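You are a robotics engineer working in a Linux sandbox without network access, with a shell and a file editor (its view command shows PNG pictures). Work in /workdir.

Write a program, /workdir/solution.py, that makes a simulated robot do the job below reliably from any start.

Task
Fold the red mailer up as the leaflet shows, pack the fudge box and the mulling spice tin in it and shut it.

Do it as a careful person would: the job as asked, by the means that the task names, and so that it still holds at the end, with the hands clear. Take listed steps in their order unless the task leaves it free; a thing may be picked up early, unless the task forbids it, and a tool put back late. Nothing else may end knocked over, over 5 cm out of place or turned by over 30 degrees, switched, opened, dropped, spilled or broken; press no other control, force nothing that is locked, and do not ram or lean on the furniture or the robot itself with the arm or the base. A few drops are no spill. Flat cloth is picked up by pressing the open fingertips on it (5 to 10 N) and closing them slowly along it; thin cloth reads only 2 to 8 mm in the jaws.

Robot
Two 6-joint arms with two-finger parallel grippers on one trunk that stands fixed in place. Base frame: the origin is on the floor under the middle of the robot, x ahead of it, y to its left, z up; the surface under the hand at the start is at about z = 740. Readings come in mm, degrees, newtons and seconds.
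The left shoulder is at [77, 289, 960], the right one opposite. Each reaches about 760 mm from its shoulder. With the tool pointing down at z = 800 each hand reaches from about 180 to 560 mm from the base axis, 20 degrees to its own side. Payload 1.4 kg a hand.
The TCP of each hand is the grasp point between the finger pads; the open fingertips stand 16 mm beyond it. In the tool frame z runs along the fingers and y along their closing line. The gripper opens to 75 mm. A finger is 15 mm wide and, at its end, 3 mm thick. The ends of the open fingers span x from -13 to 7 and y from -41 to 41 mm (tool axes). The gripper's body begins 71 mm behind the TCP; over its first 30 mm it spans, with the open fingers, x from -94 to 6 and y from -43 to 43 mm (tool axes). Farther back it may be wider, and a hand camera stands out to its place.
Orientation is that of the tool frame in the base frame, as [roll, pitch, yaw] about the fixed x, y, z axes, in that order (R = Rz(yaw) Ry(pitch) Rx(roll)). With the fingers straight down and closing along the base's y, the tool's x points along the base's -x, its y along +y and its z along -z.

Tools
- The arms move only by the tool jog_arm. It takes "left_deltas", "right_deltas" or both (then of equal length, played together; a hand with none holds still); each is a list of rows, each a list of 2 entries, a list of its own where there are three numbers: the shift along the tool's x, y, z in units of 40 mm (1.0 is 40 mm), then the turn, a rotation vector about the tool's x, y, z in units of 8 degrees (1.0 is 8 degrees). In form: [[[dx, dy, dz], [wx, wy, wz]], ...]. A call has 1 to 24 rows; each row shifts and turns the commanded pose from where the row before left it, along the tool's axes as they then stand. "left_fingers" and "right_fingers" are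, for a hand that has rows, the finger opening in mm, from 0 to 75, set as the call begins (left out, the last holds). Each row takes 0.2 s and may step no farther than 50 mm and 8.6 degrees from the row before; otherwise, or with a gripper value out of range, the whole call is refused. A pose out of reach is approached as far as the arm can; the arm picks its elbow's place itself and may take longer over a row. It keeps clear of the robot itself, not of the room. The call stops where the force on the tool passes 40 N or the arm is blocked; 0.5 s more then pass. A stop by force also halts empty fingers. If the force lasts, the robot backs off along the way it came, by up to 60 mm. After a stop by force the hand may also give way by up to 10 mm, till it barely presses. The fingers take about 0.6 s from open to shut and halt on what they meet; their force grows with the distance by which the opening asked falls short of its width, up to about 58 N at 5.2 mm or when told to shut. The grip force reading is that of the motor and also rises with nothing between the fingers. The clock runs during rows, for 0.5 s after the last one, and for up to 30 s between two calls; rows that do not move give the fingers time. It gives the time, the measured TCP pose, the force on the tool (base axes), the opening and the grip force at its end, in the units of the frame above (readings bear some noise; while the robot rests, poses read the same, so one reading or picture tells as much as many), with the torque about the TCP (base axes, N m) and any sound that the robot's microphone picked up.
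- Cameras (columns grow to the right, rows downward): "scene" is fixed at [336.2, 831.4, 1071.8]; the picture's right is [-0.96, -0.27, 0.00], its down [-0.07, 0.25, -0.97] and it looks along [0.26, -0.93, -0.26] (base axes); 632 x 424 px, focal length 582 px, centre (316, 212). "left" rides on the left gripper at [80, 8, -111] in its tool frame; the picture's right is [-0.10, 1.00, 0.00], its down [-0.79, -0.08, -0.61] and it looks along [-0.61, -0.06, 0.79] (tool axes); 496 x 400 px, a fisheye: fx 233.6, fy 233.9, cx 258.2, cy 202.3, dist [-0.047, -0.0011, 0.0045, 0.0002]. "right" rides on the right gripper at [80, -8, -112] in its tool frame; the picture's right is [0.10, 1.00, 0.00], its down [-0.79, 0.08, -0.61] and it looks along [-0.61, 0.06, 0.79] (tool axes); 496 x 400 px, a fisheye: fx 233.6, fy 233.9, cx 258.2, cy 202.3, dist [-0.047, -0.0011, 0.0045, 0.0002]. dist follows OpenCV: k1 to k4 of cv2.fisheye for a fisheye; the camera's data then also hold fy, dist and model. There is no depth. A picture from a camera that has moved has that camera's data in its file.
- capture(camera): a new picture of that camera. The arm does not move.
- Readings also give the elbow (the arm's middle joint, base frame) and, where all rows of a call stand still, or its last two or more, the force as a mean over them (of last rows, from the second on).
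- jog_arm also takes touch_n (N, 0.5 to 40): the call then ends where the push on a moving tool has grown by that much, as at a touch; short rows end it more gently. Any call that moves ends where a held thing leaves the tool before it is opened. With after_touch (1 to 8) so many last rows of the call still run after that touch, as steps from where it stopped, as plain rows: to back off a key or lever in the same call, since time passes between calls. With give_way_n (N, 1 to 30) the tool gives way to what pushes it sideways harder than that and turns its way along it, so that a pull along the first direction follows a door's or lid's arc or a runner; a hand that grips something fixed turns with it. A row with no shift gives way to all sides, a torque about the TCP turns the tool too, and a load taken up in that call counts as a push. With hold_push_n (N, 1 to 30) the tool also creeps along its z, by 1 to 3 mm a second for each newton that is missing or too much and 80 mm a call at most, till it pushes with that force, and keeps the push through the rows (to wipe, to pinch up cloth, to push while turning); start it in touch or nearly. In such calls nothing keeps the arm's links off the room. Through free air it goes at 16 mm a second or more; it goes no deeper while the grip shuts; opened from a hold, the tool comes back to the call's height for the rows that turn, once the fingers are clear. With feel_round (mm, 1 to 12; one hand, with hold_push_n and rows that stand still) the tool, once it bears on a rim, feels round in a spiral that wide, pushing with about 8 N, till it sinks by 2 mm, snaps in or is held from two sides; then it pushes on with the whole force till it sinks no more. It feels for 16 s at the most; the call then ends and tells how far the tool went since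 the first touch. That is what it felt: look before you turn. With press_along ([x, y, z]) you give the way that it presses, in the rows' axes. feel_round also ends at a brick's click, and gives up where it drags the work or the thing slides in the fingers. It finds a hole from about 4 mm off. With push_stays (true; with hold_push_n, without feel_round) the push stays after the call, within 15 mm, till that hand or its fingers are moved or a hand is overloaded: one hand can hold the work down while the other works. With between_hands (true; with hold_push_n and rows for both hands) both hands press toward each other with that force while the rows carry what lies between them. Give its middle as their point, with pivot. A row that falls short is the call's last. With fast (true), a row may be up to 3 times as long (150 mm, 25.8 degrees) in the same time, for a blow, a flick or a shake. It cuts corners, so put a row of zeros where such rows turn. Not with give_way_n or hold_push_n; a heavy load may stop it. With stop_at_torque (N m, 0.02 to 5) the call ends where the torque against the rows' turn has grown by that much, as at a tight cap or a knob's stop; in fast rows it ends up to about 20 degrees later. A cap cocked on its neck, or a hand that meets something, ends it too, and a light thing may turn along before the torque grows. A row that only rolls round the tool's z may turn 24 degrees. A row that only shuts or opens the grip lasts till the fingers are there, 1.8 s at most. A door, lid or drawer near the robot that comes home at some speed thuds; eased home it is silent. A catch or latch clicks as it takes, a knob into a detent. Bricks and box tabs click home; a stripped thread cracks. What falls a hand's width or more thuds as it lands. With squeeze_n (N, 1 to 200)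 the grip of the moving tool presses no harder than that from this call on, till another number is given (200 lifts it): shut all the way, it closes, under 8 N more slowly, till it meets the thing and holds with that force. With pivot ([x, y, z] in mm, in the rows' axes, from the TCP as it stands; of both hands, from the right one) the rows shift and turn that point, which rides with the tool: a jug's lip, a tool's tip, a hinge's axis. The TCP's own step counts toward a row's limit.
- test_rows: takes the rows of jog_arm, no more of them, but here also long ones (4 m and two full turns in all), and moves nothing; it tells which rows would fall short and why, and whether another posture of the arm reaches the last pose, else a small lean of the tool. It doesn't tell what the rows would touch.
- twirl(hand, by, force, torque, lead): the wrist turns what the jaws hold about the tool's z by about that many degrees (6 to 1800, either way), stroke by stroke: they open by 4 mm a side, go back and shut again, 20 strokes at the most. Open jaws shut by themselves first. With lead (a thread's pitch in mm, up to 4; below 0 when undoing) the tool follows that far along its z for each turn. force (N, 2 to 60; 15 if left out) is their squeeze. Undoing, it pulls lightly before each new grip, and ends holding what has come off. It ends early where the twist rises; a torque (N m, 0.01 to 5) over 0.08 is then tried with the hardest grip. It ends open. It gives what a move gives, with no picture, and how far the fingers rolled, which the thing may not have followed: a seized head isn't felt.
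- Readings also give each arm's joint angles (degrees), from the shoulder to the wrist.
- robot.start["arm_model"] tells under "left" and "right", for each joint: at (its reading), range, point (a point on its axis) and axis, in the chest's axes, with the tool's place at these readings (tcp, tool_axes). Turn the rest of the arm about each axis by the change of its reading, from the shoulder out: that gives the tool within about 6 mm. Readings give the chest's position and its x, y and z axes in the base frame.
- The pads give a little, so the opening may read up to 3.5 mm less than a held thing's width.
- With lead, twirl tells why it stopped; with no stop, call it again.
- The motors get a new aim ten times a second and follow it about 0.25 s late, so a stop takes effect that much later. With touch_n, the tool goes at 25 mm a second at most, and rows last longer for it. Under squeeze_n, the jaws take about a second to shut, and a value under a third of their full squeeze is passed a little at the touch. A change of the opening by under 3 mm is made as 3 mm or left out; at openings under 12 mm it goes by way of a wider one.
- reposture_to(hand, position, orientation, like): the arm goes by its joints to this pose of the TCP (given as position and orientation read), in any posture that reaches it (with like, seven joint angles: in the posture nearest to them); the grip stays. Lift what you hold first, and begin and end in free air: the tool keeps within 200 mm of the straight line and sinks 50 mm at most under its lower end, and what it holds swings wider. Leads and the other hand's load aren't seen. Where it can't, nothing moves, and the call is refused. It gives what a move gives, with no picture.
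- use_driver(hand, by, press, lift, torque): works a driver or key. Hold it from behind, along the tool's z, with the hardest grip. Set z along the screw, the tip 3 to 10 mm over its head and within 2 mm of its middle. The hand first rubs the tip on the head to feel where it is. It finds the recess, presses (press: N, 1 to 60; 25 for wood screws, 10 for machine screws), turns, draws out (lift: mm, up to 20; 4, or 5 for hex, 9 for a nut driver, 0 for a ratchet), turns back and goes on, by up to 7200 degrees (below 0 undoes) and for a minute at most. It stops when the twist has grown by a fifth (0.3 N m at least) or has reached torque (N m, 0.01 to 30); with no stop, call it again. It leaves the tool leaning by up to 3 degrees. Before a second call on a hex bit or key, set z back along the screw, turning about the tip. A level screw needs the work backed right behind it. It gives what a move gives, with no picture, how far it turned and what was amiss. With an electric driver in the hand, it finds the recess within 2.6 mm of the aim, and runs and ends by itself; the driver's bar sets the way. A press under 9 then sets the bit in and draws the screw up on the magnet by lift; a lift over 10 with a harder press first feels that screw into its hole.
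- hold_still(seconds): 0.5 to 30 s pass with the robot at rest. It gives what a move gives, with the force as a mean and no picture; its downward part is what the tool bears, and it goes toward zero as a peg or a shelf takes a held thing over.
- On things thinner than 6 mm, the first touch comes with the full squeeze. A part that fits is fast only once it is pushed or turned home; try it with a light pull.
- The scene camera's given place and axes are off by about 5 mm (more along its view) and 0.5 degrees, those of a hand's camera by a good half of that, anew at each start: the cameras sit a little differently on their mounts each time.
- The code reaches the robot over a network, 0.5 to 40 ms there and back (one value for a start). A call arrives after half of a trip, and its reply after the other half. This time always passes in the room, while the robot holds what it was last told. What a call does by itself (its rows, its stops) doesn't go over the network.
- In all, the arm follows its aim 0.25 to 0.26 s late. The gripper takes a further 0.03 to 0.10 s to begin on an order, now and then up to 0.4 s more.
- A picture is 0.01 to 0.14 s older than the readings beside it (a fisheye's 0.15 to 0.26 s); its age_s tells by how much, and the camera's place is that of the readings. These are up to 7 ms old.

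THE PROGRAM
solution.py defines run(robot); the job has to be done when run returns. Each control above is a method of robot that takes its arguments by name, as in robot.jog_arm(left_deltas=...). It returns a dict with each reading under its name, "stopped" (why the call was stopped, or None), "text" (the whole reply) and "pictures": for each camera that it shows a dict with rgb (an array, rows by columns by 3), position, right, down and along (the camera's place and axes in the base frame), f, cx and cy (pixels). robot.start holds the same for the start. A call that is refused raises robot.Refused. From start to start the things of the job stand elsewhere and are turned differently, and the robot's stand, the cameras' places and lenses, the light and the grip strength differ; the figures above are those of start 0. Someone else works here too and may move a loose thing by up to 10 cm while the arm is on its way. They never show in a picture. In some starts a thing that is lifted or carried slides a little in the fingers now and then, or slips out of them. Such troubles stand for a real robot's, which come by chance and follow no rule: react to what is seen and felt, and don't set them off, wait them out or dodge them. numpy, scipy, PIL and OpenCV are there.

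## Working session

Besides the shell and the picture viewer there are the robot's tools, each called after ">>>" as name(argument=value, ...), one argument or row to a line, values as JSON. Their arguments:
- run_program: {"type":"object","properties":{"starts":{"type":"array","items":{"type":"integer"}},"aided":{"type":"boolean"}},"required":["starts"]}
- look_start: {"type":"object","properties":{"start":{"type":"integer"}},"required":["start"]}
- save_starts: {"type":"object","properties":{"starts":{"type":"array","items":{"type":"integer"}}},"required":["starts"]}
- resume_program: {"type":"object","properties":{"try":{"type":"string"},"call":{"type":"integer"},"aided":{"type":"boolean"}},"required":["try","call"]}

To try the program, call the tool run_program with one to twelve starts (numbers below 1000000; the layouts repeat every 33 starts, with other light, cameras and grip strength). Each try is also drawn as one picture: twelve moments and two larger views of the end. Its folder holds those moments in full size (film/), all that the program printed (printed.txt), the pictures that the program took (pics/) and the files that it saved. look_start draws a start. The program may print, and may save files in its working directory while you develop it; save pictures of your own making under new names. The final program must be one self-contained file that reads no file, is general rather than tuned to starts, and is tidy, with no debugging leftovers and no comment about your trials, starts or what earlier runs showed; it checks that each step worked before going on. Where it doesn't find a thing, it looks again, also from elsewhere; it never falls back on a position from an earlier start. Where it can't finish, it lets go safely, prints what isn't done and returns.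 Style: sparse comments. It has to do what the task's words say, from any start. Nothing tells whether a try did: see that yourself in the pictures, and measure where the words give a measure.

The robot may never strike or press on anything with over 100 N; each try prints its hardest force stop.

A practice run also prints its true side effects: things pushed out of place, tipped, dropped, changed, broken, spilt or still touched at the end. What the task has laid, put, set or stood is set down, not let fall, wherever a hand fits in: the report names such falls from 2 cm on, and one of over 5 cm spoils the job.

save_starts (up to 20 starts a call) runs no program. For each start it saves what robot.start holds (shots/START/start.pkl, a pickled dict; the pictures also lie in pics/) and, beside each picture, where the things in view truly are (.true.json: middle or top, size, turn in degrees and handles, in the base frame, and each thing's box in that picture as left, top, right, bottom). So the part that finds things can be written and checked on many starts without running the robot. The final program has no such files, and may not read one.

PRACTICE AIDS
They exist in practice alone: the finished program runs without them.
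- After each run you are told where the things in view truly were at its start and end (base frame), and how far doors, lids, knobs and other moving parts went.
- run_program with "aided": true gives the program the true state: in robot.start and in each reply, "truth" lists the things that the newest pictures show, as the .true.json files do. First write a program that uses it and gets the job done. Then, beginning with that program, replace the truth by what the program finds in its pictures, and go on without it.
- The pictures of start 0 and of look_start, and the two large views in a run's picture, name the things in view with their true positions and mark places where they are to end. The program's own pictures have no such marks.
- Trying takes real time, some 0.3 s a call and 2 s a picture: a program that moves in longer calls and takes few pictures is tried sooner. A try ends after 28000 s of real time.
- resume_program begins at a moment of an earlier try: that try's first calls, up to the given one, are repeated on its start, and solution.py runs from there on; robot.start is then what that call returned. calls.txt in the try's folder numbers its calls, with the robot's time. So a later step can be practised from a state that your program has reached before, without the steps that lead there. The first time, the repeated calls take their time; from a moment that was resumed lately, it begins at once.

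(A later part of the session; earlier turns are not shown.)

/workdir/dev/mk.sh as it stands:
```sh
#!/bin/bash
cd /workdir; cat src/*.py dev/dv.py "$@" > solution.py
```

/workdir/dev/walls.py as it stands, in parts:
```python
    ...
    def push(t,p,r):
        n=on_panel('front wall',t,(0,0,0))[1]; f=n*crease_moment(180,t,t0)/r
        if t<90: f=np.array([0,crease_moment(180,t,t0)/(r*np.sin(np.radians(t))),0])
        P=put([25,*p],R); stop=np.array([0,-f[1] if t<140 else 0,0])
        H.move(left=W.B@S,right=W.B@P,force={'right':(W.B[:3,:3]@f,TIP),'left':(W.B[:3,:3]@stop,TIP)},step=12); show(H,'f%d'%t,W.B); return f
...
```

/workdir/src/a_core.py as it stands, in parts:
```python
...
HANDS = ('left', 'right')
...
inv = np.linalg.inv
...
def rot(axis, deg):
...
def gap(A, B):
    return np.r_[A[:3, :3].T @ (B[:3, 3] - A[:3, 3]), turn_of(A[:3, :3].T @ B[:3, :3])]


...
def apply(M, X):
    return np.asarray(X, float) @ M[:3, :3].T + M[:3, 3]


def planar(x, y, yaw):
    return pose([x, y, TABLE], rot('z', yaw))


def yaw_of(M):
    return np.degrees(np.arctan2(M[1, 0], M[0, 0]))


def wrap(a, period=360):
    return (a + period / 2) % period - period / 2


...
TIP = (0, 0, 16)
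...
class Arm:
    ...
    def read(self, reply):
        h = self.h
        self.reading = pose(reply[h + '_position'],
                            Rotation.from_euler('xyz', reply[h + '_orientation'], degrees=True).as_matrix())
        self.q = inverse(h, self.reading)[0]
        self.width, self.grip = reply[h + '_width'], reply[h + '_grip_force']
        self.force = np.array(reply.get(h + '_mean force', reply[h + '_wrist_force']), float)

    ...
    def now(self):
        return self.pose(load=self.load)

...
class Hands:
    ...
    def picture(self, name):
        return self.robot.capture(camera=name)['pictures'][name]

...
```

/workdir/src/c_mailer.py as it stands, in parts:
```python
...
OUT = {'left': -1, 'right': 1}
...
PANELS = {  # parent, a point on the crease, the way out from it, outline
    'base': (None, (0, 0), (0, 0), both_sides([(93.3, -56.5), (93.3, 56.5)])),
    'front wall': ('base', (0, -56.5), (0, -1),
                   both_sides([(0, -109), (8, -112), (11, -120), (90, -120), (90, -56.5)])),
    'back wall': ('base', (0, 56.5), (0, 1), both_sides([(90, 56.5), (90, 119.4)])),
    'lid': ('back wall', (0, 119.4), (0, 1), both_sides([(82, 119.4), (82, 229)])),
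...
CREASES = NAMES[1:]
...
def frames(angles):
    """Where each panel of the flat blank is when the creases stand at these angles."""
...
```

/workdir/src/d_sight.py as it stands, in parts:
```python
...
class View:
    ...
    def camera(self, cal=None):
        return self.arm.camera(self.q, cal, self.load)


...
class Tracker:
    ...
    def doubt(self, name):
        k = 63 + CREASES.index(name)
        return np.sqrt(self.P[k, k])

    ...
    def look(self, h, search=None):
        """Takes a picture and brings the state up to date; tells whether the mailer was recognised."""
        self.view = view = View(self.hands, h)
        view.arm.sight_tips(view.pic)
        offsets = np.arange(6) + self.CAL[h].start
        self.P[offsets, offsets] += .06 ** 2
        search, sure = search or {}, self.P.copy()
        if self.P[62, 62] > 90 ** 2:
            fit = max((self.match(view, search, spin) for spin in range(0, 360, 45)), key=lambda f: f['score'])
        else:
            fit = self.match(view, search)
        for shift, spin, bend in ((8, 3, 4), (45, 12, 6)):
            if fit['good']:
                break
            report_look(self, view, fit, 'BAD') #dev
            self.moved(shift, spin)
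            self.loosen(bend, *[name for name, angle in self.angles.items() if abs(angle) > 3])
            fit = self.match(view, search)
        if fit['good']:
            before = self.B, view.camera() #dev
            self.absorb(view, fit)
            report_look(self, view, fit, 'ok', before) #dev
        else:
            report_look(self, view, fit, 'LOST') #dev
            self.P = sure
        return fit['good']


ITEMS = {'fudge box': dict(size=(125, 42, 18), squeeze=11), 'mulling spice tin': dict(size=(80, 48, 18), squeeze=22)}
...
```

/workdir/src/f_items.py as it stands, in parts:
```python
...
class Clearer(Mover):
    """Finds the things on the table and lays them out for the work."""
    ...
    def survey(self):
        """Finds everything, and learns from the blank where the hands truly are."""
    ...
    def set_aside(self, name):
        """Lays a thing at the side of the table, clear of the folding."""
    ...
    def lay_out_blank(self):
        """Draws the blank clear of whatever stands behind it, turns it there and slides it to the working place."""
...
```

View /workdir/start0/pics/000_scene.png

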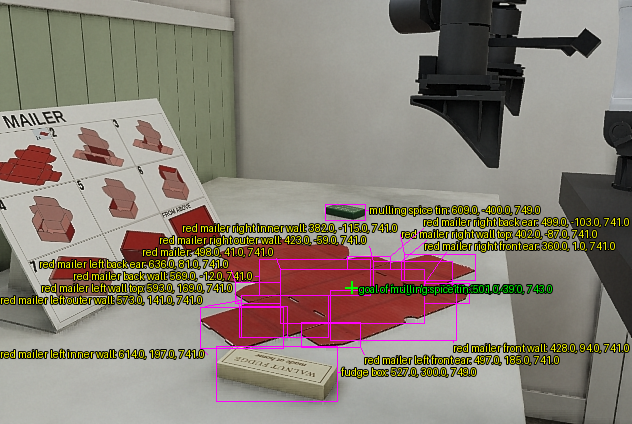

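```bash
cd /workdir; cat > dev/dv.py <<'EOF'


# ================================================================ DEV
import os, pickle, glob, time, traceback
np.set_printoptions(precision=1, suppress=True, linewidth=220)
_lf = None
def say(*a):
    global _lf
    if _lf is None: _lf = open('log.txt', 'w')
    print(*a, file=_lf, flush=True)
class Spy:
    def __init__(s, robot):
        s.r = robot; s.start = robot.start; s.Refused = robot.Refused; s.n = 0; s.truth = {}; s.note(robot.start); s.t=0
    def note(s, r):
        s.t=r.get('time',0) if 'time' in r else getattr(s,'t',0)
        for t in r.get('truth', []) or []: s.truth[t['name'].replace('red mailer ', '')] = dict(t, n=s.n)
    def __getattr__(s, k):
        def f(**kw):
            r = getattr(s.r, k)(**kw); s.n += 1; s.note(r)
            extra = [l[:160] for l in r['text'].split('\n') if l and not l.startswith(('time', 'left_', 'right_', 'chest', 'stops so far')) and 'joints allow' not in l]
            if extra and k not in ('capture','test_rows'): say('   !', s.n, extra)
            return r
        return f
SHORT = {'front wall':'F','back wall':'B','left front ear':'lfe','right front ear':'rfe','left back ear':'lbe','right back ear':'rbe','left outer wall':'lo','right outer wall':'ro','left wall top':'lt','right wall top':'rt','left inner wall':'li','right inner wall':'ri','lid':'L','left lid wing':'lw','right lid wing':'rw','tuck flap':'T'}
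_shown={}
def angles_text(spy,every=False):
    o=[]
    for n, t in sorted(spy.truth.items()):
        if n in SHORT and (abs(t['now']-_shown.get(n,0))>1.5 or every and abs(t['now'])>1.5):
            _shown[n]=t['now']; o.append(f"{SHORT[n]}={t['now']:.0f}{'' if t['n']==spy.n else '?'}")
    return ' '.join(o)
PIV={'front wall':(0,-56.5),'back wall':(0,56.5),'lid':(0,119.4),'tuck flap':(0,229)}
for _h,_s in OUT.items(): PIV.update({_h+' outer wall':(93.3*_s,0),_h+' wall top':(156.3*_s,0),_h+' inner wall':(163.1*_s,0),_h+' front ear':(90*_s,-88.8),_h+' back ear':(90*_s,88.8),_h+' lid wing':(82.2*_s,172.7)})
def true_angles(spy): return {n:t['now'] for n,t in spy.truth.items() if n in PANELS}
def true_box(spy):
    m = spy.truth['red mailer']; F=frames(true_angles(spy)); a=[[0,0]]; b=[m['centre'][:2]]
    for n,t in spy.truth.items():
        if n in PIV and t['n']==m['n']: a.append(apply(F[n],[*PIV[n],1.5])[:2]); b.append(t['pivot'][:2])
    a=np.array(a); b=np.array(b)
    o=least_squares(lambda v:np.r_[(a@rot('z',v[2])[:2,:2].T+v[:2]-b).ravel(),v[2]-m['yaw']],[*m['centre'][:2],m['yaw']],loss='soft_l1')
    return planar(*o.x)
def vec(v,d=0): return '['+' '.join(f'{x:.{d}f}'.replace('-0','0',1) if abs(x)<.5*10**-d else f'{x:.{d}f}' for x in v)+']'
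def box_text(spy,B):
    m = spy.truth.get('red mailer')
    if not m: return ''
    return vec(gap(B,true_box(spy))[[0,1,5]],1)+(f" tilt{m['tilt']:.0f}" if m['tilt']>.7 else '')+('' if m['n']==spy.n else '?')
def show(W, tag, hs=HANDS, point=TIP):
    H=W.hands; spy = H.robot; o = f'[{spy.n}] {tag:7s}'; I = inv(W.B)
    for h in hs:
        a = H.arm[h]; o += f" {h[0]}:{vec(apply(I @ a.now(), point))} e{vec(apply(I @ a.now(), point) - apply(I @ a.goal, point))}"+(f" f{vec(I[:3,:3]@a.push[0])}" if a.push[0].any() else '')+f" w{a.width:.1f}"+(f' g{a.grip:.0f}' if a.grip>3 else '')
    say(o, '|', angles_text(spy), '|', box_text(spy,W.B))
def overlay(v,e):
    im=(255*(v.pic['rgb'][:,:,::-1]/255.)**.75).astype(np.uint8); k=1.3; im=cv2.resize(im,None,fx=k,fy=k,interpolation=cv2.INTER_CUBIC)
    for c in cv2.findContours(v.free.copy(),cv2.RETR_LIST,cv2.CHAIN_APPROX_NONE)[0]: cv2.polylines(im,[((c+.5)*k).astype(np.int32)],True,(255,120,0),1)
    for u,f,d,c in zip(e['u'],e['found'],e['denied'],e['cut']):
        cv2.circle(im,tuple(np.round(((u+.5)*k-.5)*8).astype(int).tolist()),9,((255,255,0) if c else (0,255,0)) if f else (255,0,255) if d else (128,128,128),-1,cv2.LINE_AA,3)
    return im
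def report_look(T,view,fit,tag,before=None):
    spy=T.hands.robot; e=fit['edges']; t=true_angles(spy); o=f"[{spy.n}] look {view.arm.h[0]} {tag} {e['found'].sum()}/{e['denied'].sum()}/{len(e['u'])} s{fit['surprise']:.0f}"
    if before: o+=' d'+vec(gap(inv(before[0])@before[1],inv(T.B)@view.camera()),1)
    A=T.angles if tag=='ok' else dict(zip(CREASES,fit['angles']))
    o+=' '+' '.join(f"{SHORT[n]}={A[n]:.0f}~{T.doubt(n):.0f}({t.get(n,np.nan):.0f})" for n in CREASES if abs(A[n]-t.get(n,A[n]))>2.5 or T.doubt(n)>3 or n in getattr(T,'searched',()))
    say(o,'|',box_text(spy,T.B))
    cv2.imwrite(f'L{spy.n}_{tag}.jpg',overlay(view,e))
def dump_look(T,view,search):
    spy=T.hands.robot; arms={h:{k:v for k,v in a.__dict__.items() if k!='lens'} for h,a in T.hands.arm.items()}
    pickle.dump(dict(x=T.x,P=T.P.astype(np.float32),rocking=T.rocking,edge=T.table_edge,pic=view.pic,h=view.arm.h,arms=arms,search=search,truth=spy.truth,n=spy.n,extra={k:v for k,v in T.__dict__.items() if k not in ('hands','x','P','view')}),open(f'L{spy.n}.pkl','wb'))
def report_item(W,name,item):
    spy=W.hands.robot; t=spy.truth.get(name)
    if item is None: return say(f'[{spy.n}] item',name[:5],'NOT SEEN')
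    o=f"[{spy.n}] item {name[:5]} {vec([*item['pose'][:2,3],yaw_of(item['pose'])])} e{item['error']:.1f} {item['size'][2]}"
    if t: g=gap(planar(*t['centre'][:2],t['yaw']),item['pose']); o+=' off'+vec([g[0],g[1],wrap(g[5],180)])
    say(o)
def snap(W, cam, tag):
    p = W.hands.picture(cam); cv2.imwrite(f'{tag}_{cam}.png', p['rgb'][:, :, ::-1]); return p
def checkpoint(W, name):
    H=W.hands; spy=H.robot; skip=lambda d,*k:{a:b for a,b in d.items() if a not in k}
    pickle.dump(dict(W=skip(W.__dict__,'hands','eye'),H=skip(H.__dict__,'robot','arm'),arm={h:a.__dict__ for h,a in H.arm.items()},T=skip(W.eye.__dict__,'hands','view'),n=spy.n,truth=spy.truth),open(f'cp_{name}.pkl','wb'))
    say('CHECKPOINT', name, os.path.basename(os.getcwd()), spy.n, f't={spy.t:.0f} cpu={time.process_time():.0f}', vec(W.eye.x[60:63]), angles_text(spy,True))
def restore(robot, run, name, cls=None):
    d = pickle.load(open(glob.glob(f'/workdir/runs/{run}*/cp_{name}.pkl')[0], 'rb')); spy = Spy(robot); spy.n = d['n']; spy.truth = d['truth'] | spy.truth
    class Old:
        start=dict(d['H']['reply'],pictures={h:d['arm'][h]['lens'] for h in HANDS})
    W=(cls or Job)(Old); W.__dict__.update(d['W']); W.hands.__dict__.update(d['H']); W.hands.robot=spy; W.eye.__dict__.update(d['T'])
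    for h in HANDS: W.hands.arm[h].__dict__.update(d['arm'][h])
    return W
EOF
python - <<'EOF'
import re
p='/workdir/src/d_sight.py'; s=open(p).read()
s=s.replace("""        search, sure = search or {}, self.P.copy()
""","""        search, sure = search or {}, self.P.copy()
        dump_look(self, view, search); self.searched = search #dev
""")
open(p,'w').write(s)
EOF
cat > dev/e40.py <<'EOF'
Job=Clearer
def run(robot):
    W=Clearer(Spy(robot))
    try:
        W.survey(); say('edge',W.edges); checkpoint(W,'survey')
        for n in ITEMS: report_item(W,n,W.lying[n])
        for n in ITEMS: W.set_aside(n)
        checkpoint(W,'aside')
        W.lay_out_blank(); checkpoint(W,'laid')
    except Exception: say(traceback.format_exc())
EOF
dev/mk.sh dev/e40.py; cat > dev/lg.sh <<'EOF'
#!/bin/bash
# compact log: lg.sh [run] [tail n]
cd /workdir; d=$(ls -d runs/${1:-}* | tail -1); echo $d; tail -${2:-200} $d/log.txt | sed -E 's/ +/ /g' | cut -c1-${3:-220}; tail -15 $d/printed.txt
EOF
```

```text
(no output)
```

>>> run_program(
  starts=[2],
  aided=true,
)

```text
start 2: the program ran to its end; ended at 119 s after 71 calls; force stops 1, the hardest at 40 N; side effects: none; picture: runs/064_start2/film.png
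truly, at the start (base frame, mm): red mailer middle [394.0, 55.0, 741.0], turned -88.0 degrees; fudge box middle [485.0, 322.0, 749.0], turned 28.0 degrees; red mailer inside top [398.0, 55.0, 743.0], turned -88.0 degrees; mulling spice tin middle [320.0, -296.0, 749.0], turned -126.0 degrees; red mailer right front ear middle [312.0, -63.0, 741.0], turned to -0.0 degrees (shut 90.0, open 0.0); red mailer right inner wall middle [402.0, -139.0, 741.0], turned to 0.0 degrees (shut 90.0, open 0.0); red mailer right wall top middle [401.0, -105.0, 741.0], turned to 0.0 degrees (shut 90.0, open 0.0); red mailer right outer wall middle [399.0, -70.0, 741.0], turned to -0.0 degrees (shut 90.0, open 0.0); red mailer front wall middle [306.0, 51.0, 741.0], turned to 0.0 degrees (shut 90.0, open 0.0); red mailer right back ear middle [485.0, -56.0, 741.0], turned to 0.0 degrees (shut 90.0, open 0.0); red mailer back wall middle [482.0, 59.0, 741.0], turned to -0.0 degrees (shut 90.0, open 0.0); red mailer right lid wing middle [573.0, -43.0, 741.0], turned to 0.0 degrees (shut 90.0, open 0.0); red mailer left front ear middle [303.0, 166.0, 741.0], turned to -0.0 degrees (shut 90.0, open 0.0); red mailer left outer wall middle [389.0, 180.0, 741.0], turned to -0.0 degrees (shut 90.0, open 0.0); red mailer lid middle [568.0, 62.0, 741.0], turned to -0.0 degrees (shut 90.0, open 0.0); red mailer left inner wall middle [386.0, 249.0, 741.0], turned to 0.0 degrees (shut 90.0, open 0.0)
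truly, at the end (base frame, mm): red mailer middle [377.0, -161.0, 742.0], turned 2.0 degrees; fudge box middle [407.0, 480.0, 749.0], turned 0.0 degrees; red mailer inside top [376.0, -157.0, 743.0], turned 2.0 degrees; mulling spice tin middle [404.0, -480.0, 749.0], turned 179.0 degrees; red mailer right front ear middle [494.0, -244.0, 742.0], turned to 0.0 degrees (shut 90.0, open 0.0); red mailer right outer wall middle [501.0, -157.0, 742.0], turned to 0.0 degrees (shut 90.0, open 0.0); red mailer right wall top middle [536.0, -156.0, 742.0], turned to -0.0 degrees (shut 90.0, open 0.0); red mailer right inner wall middle [571.0, -155.0, 742.0], turned to 0.0 degrees (shut 90.0, open 0.0); red mailer front wall middle [379.0, -248.0, 742.0], turned to -0.0 degrees (shut 90.0, open 0.0); red mailer right back ear middle [489.0, -70.0, 742.0], turned to 0.0 degrees (shut 90.0, open 0.0); red mailer back wall middle [374.0, -72.0, 742.0], turned to -0.0 degrees (shut 90.0, open 0.0); red mailer left front ear middle [264.0, -251.0, 742.0], turned to 0.1 degrees (shut 90.0, open 0.0); red mailer right lid wing middle [476.0, 17.0, 742.0], turned to 0.1 degrees (shut 90.0, open 0.0); red mailer left outer wall middle [252.0, -164.0, 742.0], turned to 0.0 degrees (shut 90.0, open 0.0); red mailer lid middle [371.0, 14.0, 741.0], turned to 0.0 degrees (shut 90.0, open 0.0); mailer leaflet middle [806.0, -120.0, 873.0], turned -99.0 degrees
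truly, parts that move: red mailer right front ear turns from 90 (shut) to 0 (open) degrees: -0 at the start, -0 to -0 on the way, 0 at the end; red mailer right inner wall turns from 90 (shut) to 0 (open) degrees: 0 at the start, 0 to 0.1 on the way, 0 at the end; red mailer right wall top turns from 90 (shut) to 0 (open) degrees: 0 at the start, -0.1 to 0 on the way, -0 at the end; red mailer right outer wall turns from 90 (shut) to 0 (open) degrees: -0 at the start, -0 to -0 on the way, 0 at the end; red mailer front wall turns from 90 (shut) to 0 (open) degrees: 0 at the start, 0 to 0 on the way, -0 at the end; red mailer right back ear turns from 90 (shut) to 0 (open) degrees: 0 at the start, 0 to 0 on the way, 0 at the end; red mailer back wall turns from 90 (shut) to 0 (open) degrees: -0 at the start, -0 to -0 on the way, -0 at the end; red mailer right lid wing turns from 90 (shut) to 0 (open) degrees: 0 at the start, 0 to 0.1 on the way, 0.1 at the end
```

```bash
cd /workdir; dev/lg.sh
```

```text
runs/064_start2
[1] look l ok 280/2/348 s12 d[-715.2 -97.2 -100.4 1.9 53.7 -71.1] | [-5.3 14.3 1.5]
[2] look r ok 286/1/314 s2 d[6.6 -20.9 -13.5 -1.0 -2.1 1.8] | [-1.7 -3.5 -0.6]
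[6] look l ok 211/3/221 s4 d[-1.3 -2.0 8.4 -0.3 0.1 0.1] | [-1.3 -3.4 0.3]
[8] look l ok 237/6/257 s11 d[-2.5 2.8 1.5 0.8 -0.1 0.1] | [-0.9 -2.3 -0.3]
[10] look l ok 164/0/175 s7 d[-0.3 -1.2 -0.7 -0.3 0.1 -0.3] | [-1.1 -1.8 -0.3]
[12] look l ok 257/0/300 s8 d[-1.4 -1.4 -0.7 0.3 0.0 0.1] | [-0.7 -1.5 0.0]
[14] look r ok 210/3/223 s3 d[-0.6 0.2 2.5 -0.2 0.1 0.1] | [-0.4 -2.8 -0.4]
[16] look r ok 232/3/258 s8 d[1.7 2.4 1.5 0.6 0.3 0.5] | [-1.4 -0.6 0.0]
[18] look r ok 238/4/303 s1 d[0.1 -0.3 -0.2 0.0 0.1 0.0] | [-1.4 -0.3 0.0]
edge [np.float64(214.4), np.float64(230.4), np.float64(120.0), np.float64(225.60000000000002)]
CHECKPOINT survey 064_start2 18 t=33 cpu=7 [395 54 -88] 
[18] item fudge [487 322 28] e0.5 18 off[2 -1 0]
[18] item mulli [326 -298 54] e0.9 18 off[-2 6 0]
[20] item fudge [480 317 27] e2.3 18 off[-7 -2 -1]
[22] picked l:[-262 95 1] e[-2 -2 -3] w40.8 g11 | | [-1.3 -0.4 0.0]
[28] item fudge [401 477 4] e2.1 18 off[-6 -3 4]
[31] item mulli [317 -297 57] e1.8 18 off[3 -2 3]
[34] picked r:[346 -94 3] e[-1 -1 -1] w47.8 g17 | | [-0.6 -1.1 0.3]
[40] item mulli [402 -477 -2] e1.2 18 off[2 -3 -1]
CHECKPOINT aside 064_start2 41 t=73 cpu=8 [395 54 -88] 
drag [-106 185] [114 -86] 8 of 8
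[44] look r ok 171/0/187 s9 d[-1.1 0.8 0.7 -0.3 -0.1 0.2] | [-0.8 -1.5 0.3]
[49] look r ok 199/2/229 s3 d[3.3 -15.8 -12.6 0.0 0.7 -0.8] | [-1.4 -0.5 0.0]
[50] look l ok 176/1/190 s1 d[-0.4 -0.1 0.5 0.0 -0.1 0.0] | [-1.0 -0.5 -0.1]
drag [-114 86] [190 0] 13 of 13
[53] look r ok 156/1/163 s4 d[0.5 -0.5 -0.4 0.2 0.0 -0.1] | [-1.5 -0.6 0.0]
 ! 56 ['stopped in row 24 (right hand): the force on the tool passed its limit at 40 N (the readings are from after the stop); the commanded pose is now the measured on']
[60] look r ok 128/1/138 s15 d[16.0 14.8 35.1 -0.5 20.2 -8.5] | [-1.9 1.8 -0.2]
[61] look l ok 179/0/237 s3 d[1.9 0.9 0.4 -0.2 -0.2 0.0] | [-0.7 1.8 -0.3]
drag [-106 185] [114 -86] 4 of 4
[64] look r ok 135/0/143 s2 d[-0.5 0.0 -0.3 -0.1 0.1 -0.1] | [-0.7 1.3 -0.2]
[69] look r ok 146/0/153 s1 d[-6.0 8.6 9.4 0.0 2.2 -2.1] | [0.1 -0.5 -0.3]
[70] look l ok 203/7/254 s2 d[0.8 -0.9 -0.1 0.1 0.0 0.1] | [0.0 0.1 -0.4]
CHECKPOINT laid 064_start2 71 t=119 cpu=10 [377 -161 2] 
```

```bash
cd /workdir; sed -n 50,60p runs/064_start2/calls.txt | cut -c1-400; ls runs/064_start2/film; ls -la runs/064_start2 | head -20
```

```text
50 89.2 s capture
51 91.0 s jog_arm
52 94.2 s jog_arm
53 94.2 s capture
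54 95.9 s jog_arm
55 96.8 s jog_arm
56 102.5 s jog_arm
57 103.2 s reposture_to
58 103.9 s reposture_to
59 105.7 s jog_arm
60 105.7 s capture
00_0s.png
01_10s.png
02_18s.png
03_33s.png
04_48s.png
05_55s.png
06_67s.png
07_73s.png
08_87s.png
09_102s.png
10_109s.png
11_119s.png
total 17988
drwxr-xr-x  4 agent agent    4096 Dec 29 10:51 .
drwxr-xr-x 66 agent agent    4096 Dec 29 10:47 ..
-rw-r--r--  1 agent agent  628463 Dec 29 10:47 L1.pkl
-rw-r--r--  1 agent agent  629788 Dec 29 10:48 L10.pkl
-rw-r--r--  1 agent agent   93896 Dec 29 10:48 L10_ok.jpg
-rw-r--r--  1 agent agent  629869 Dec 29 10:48 L12.pkl
-rw-r--r--  1 agent agent   96409 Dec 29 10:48 L12_ok.jpg
-rw-r--r--  1 agent agent  629931 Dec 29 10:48 L14.pkl
-rw-r--r--  1 agent agent  108816 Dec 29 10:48 L14_ok.jpg
-rw-r--r--  1 agent agent  630012 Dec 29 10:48 L16.pkl
-rw-r--r--  1 agent agent  115496 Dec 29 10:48 L16_ok.jpg
-rw-r--r--  1 agent agent  630039 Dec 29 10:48 L18.pkl
-rw-r--r--  1 agent agent  107871 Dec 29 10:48 L18_ok.jpg
-rw-r--r--  1 agent agent   94815 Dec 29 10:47 L1_ok.jpg
-rw-r--r--  1 agent agent  628598 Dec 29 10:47 L2.pkl
-rw-r--r--  1 agent agent  108161 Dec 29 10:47 L2_ok.jpg
-rw-r--r--  1 agent agent  630012 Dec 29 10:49 L44.pkl
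-rw-r--r--  1 agent agent  108594 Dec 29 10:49 L44_ok.jpg
-rw-r--r--  1 agent agent  630039 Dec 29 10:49 L49.pkl
```

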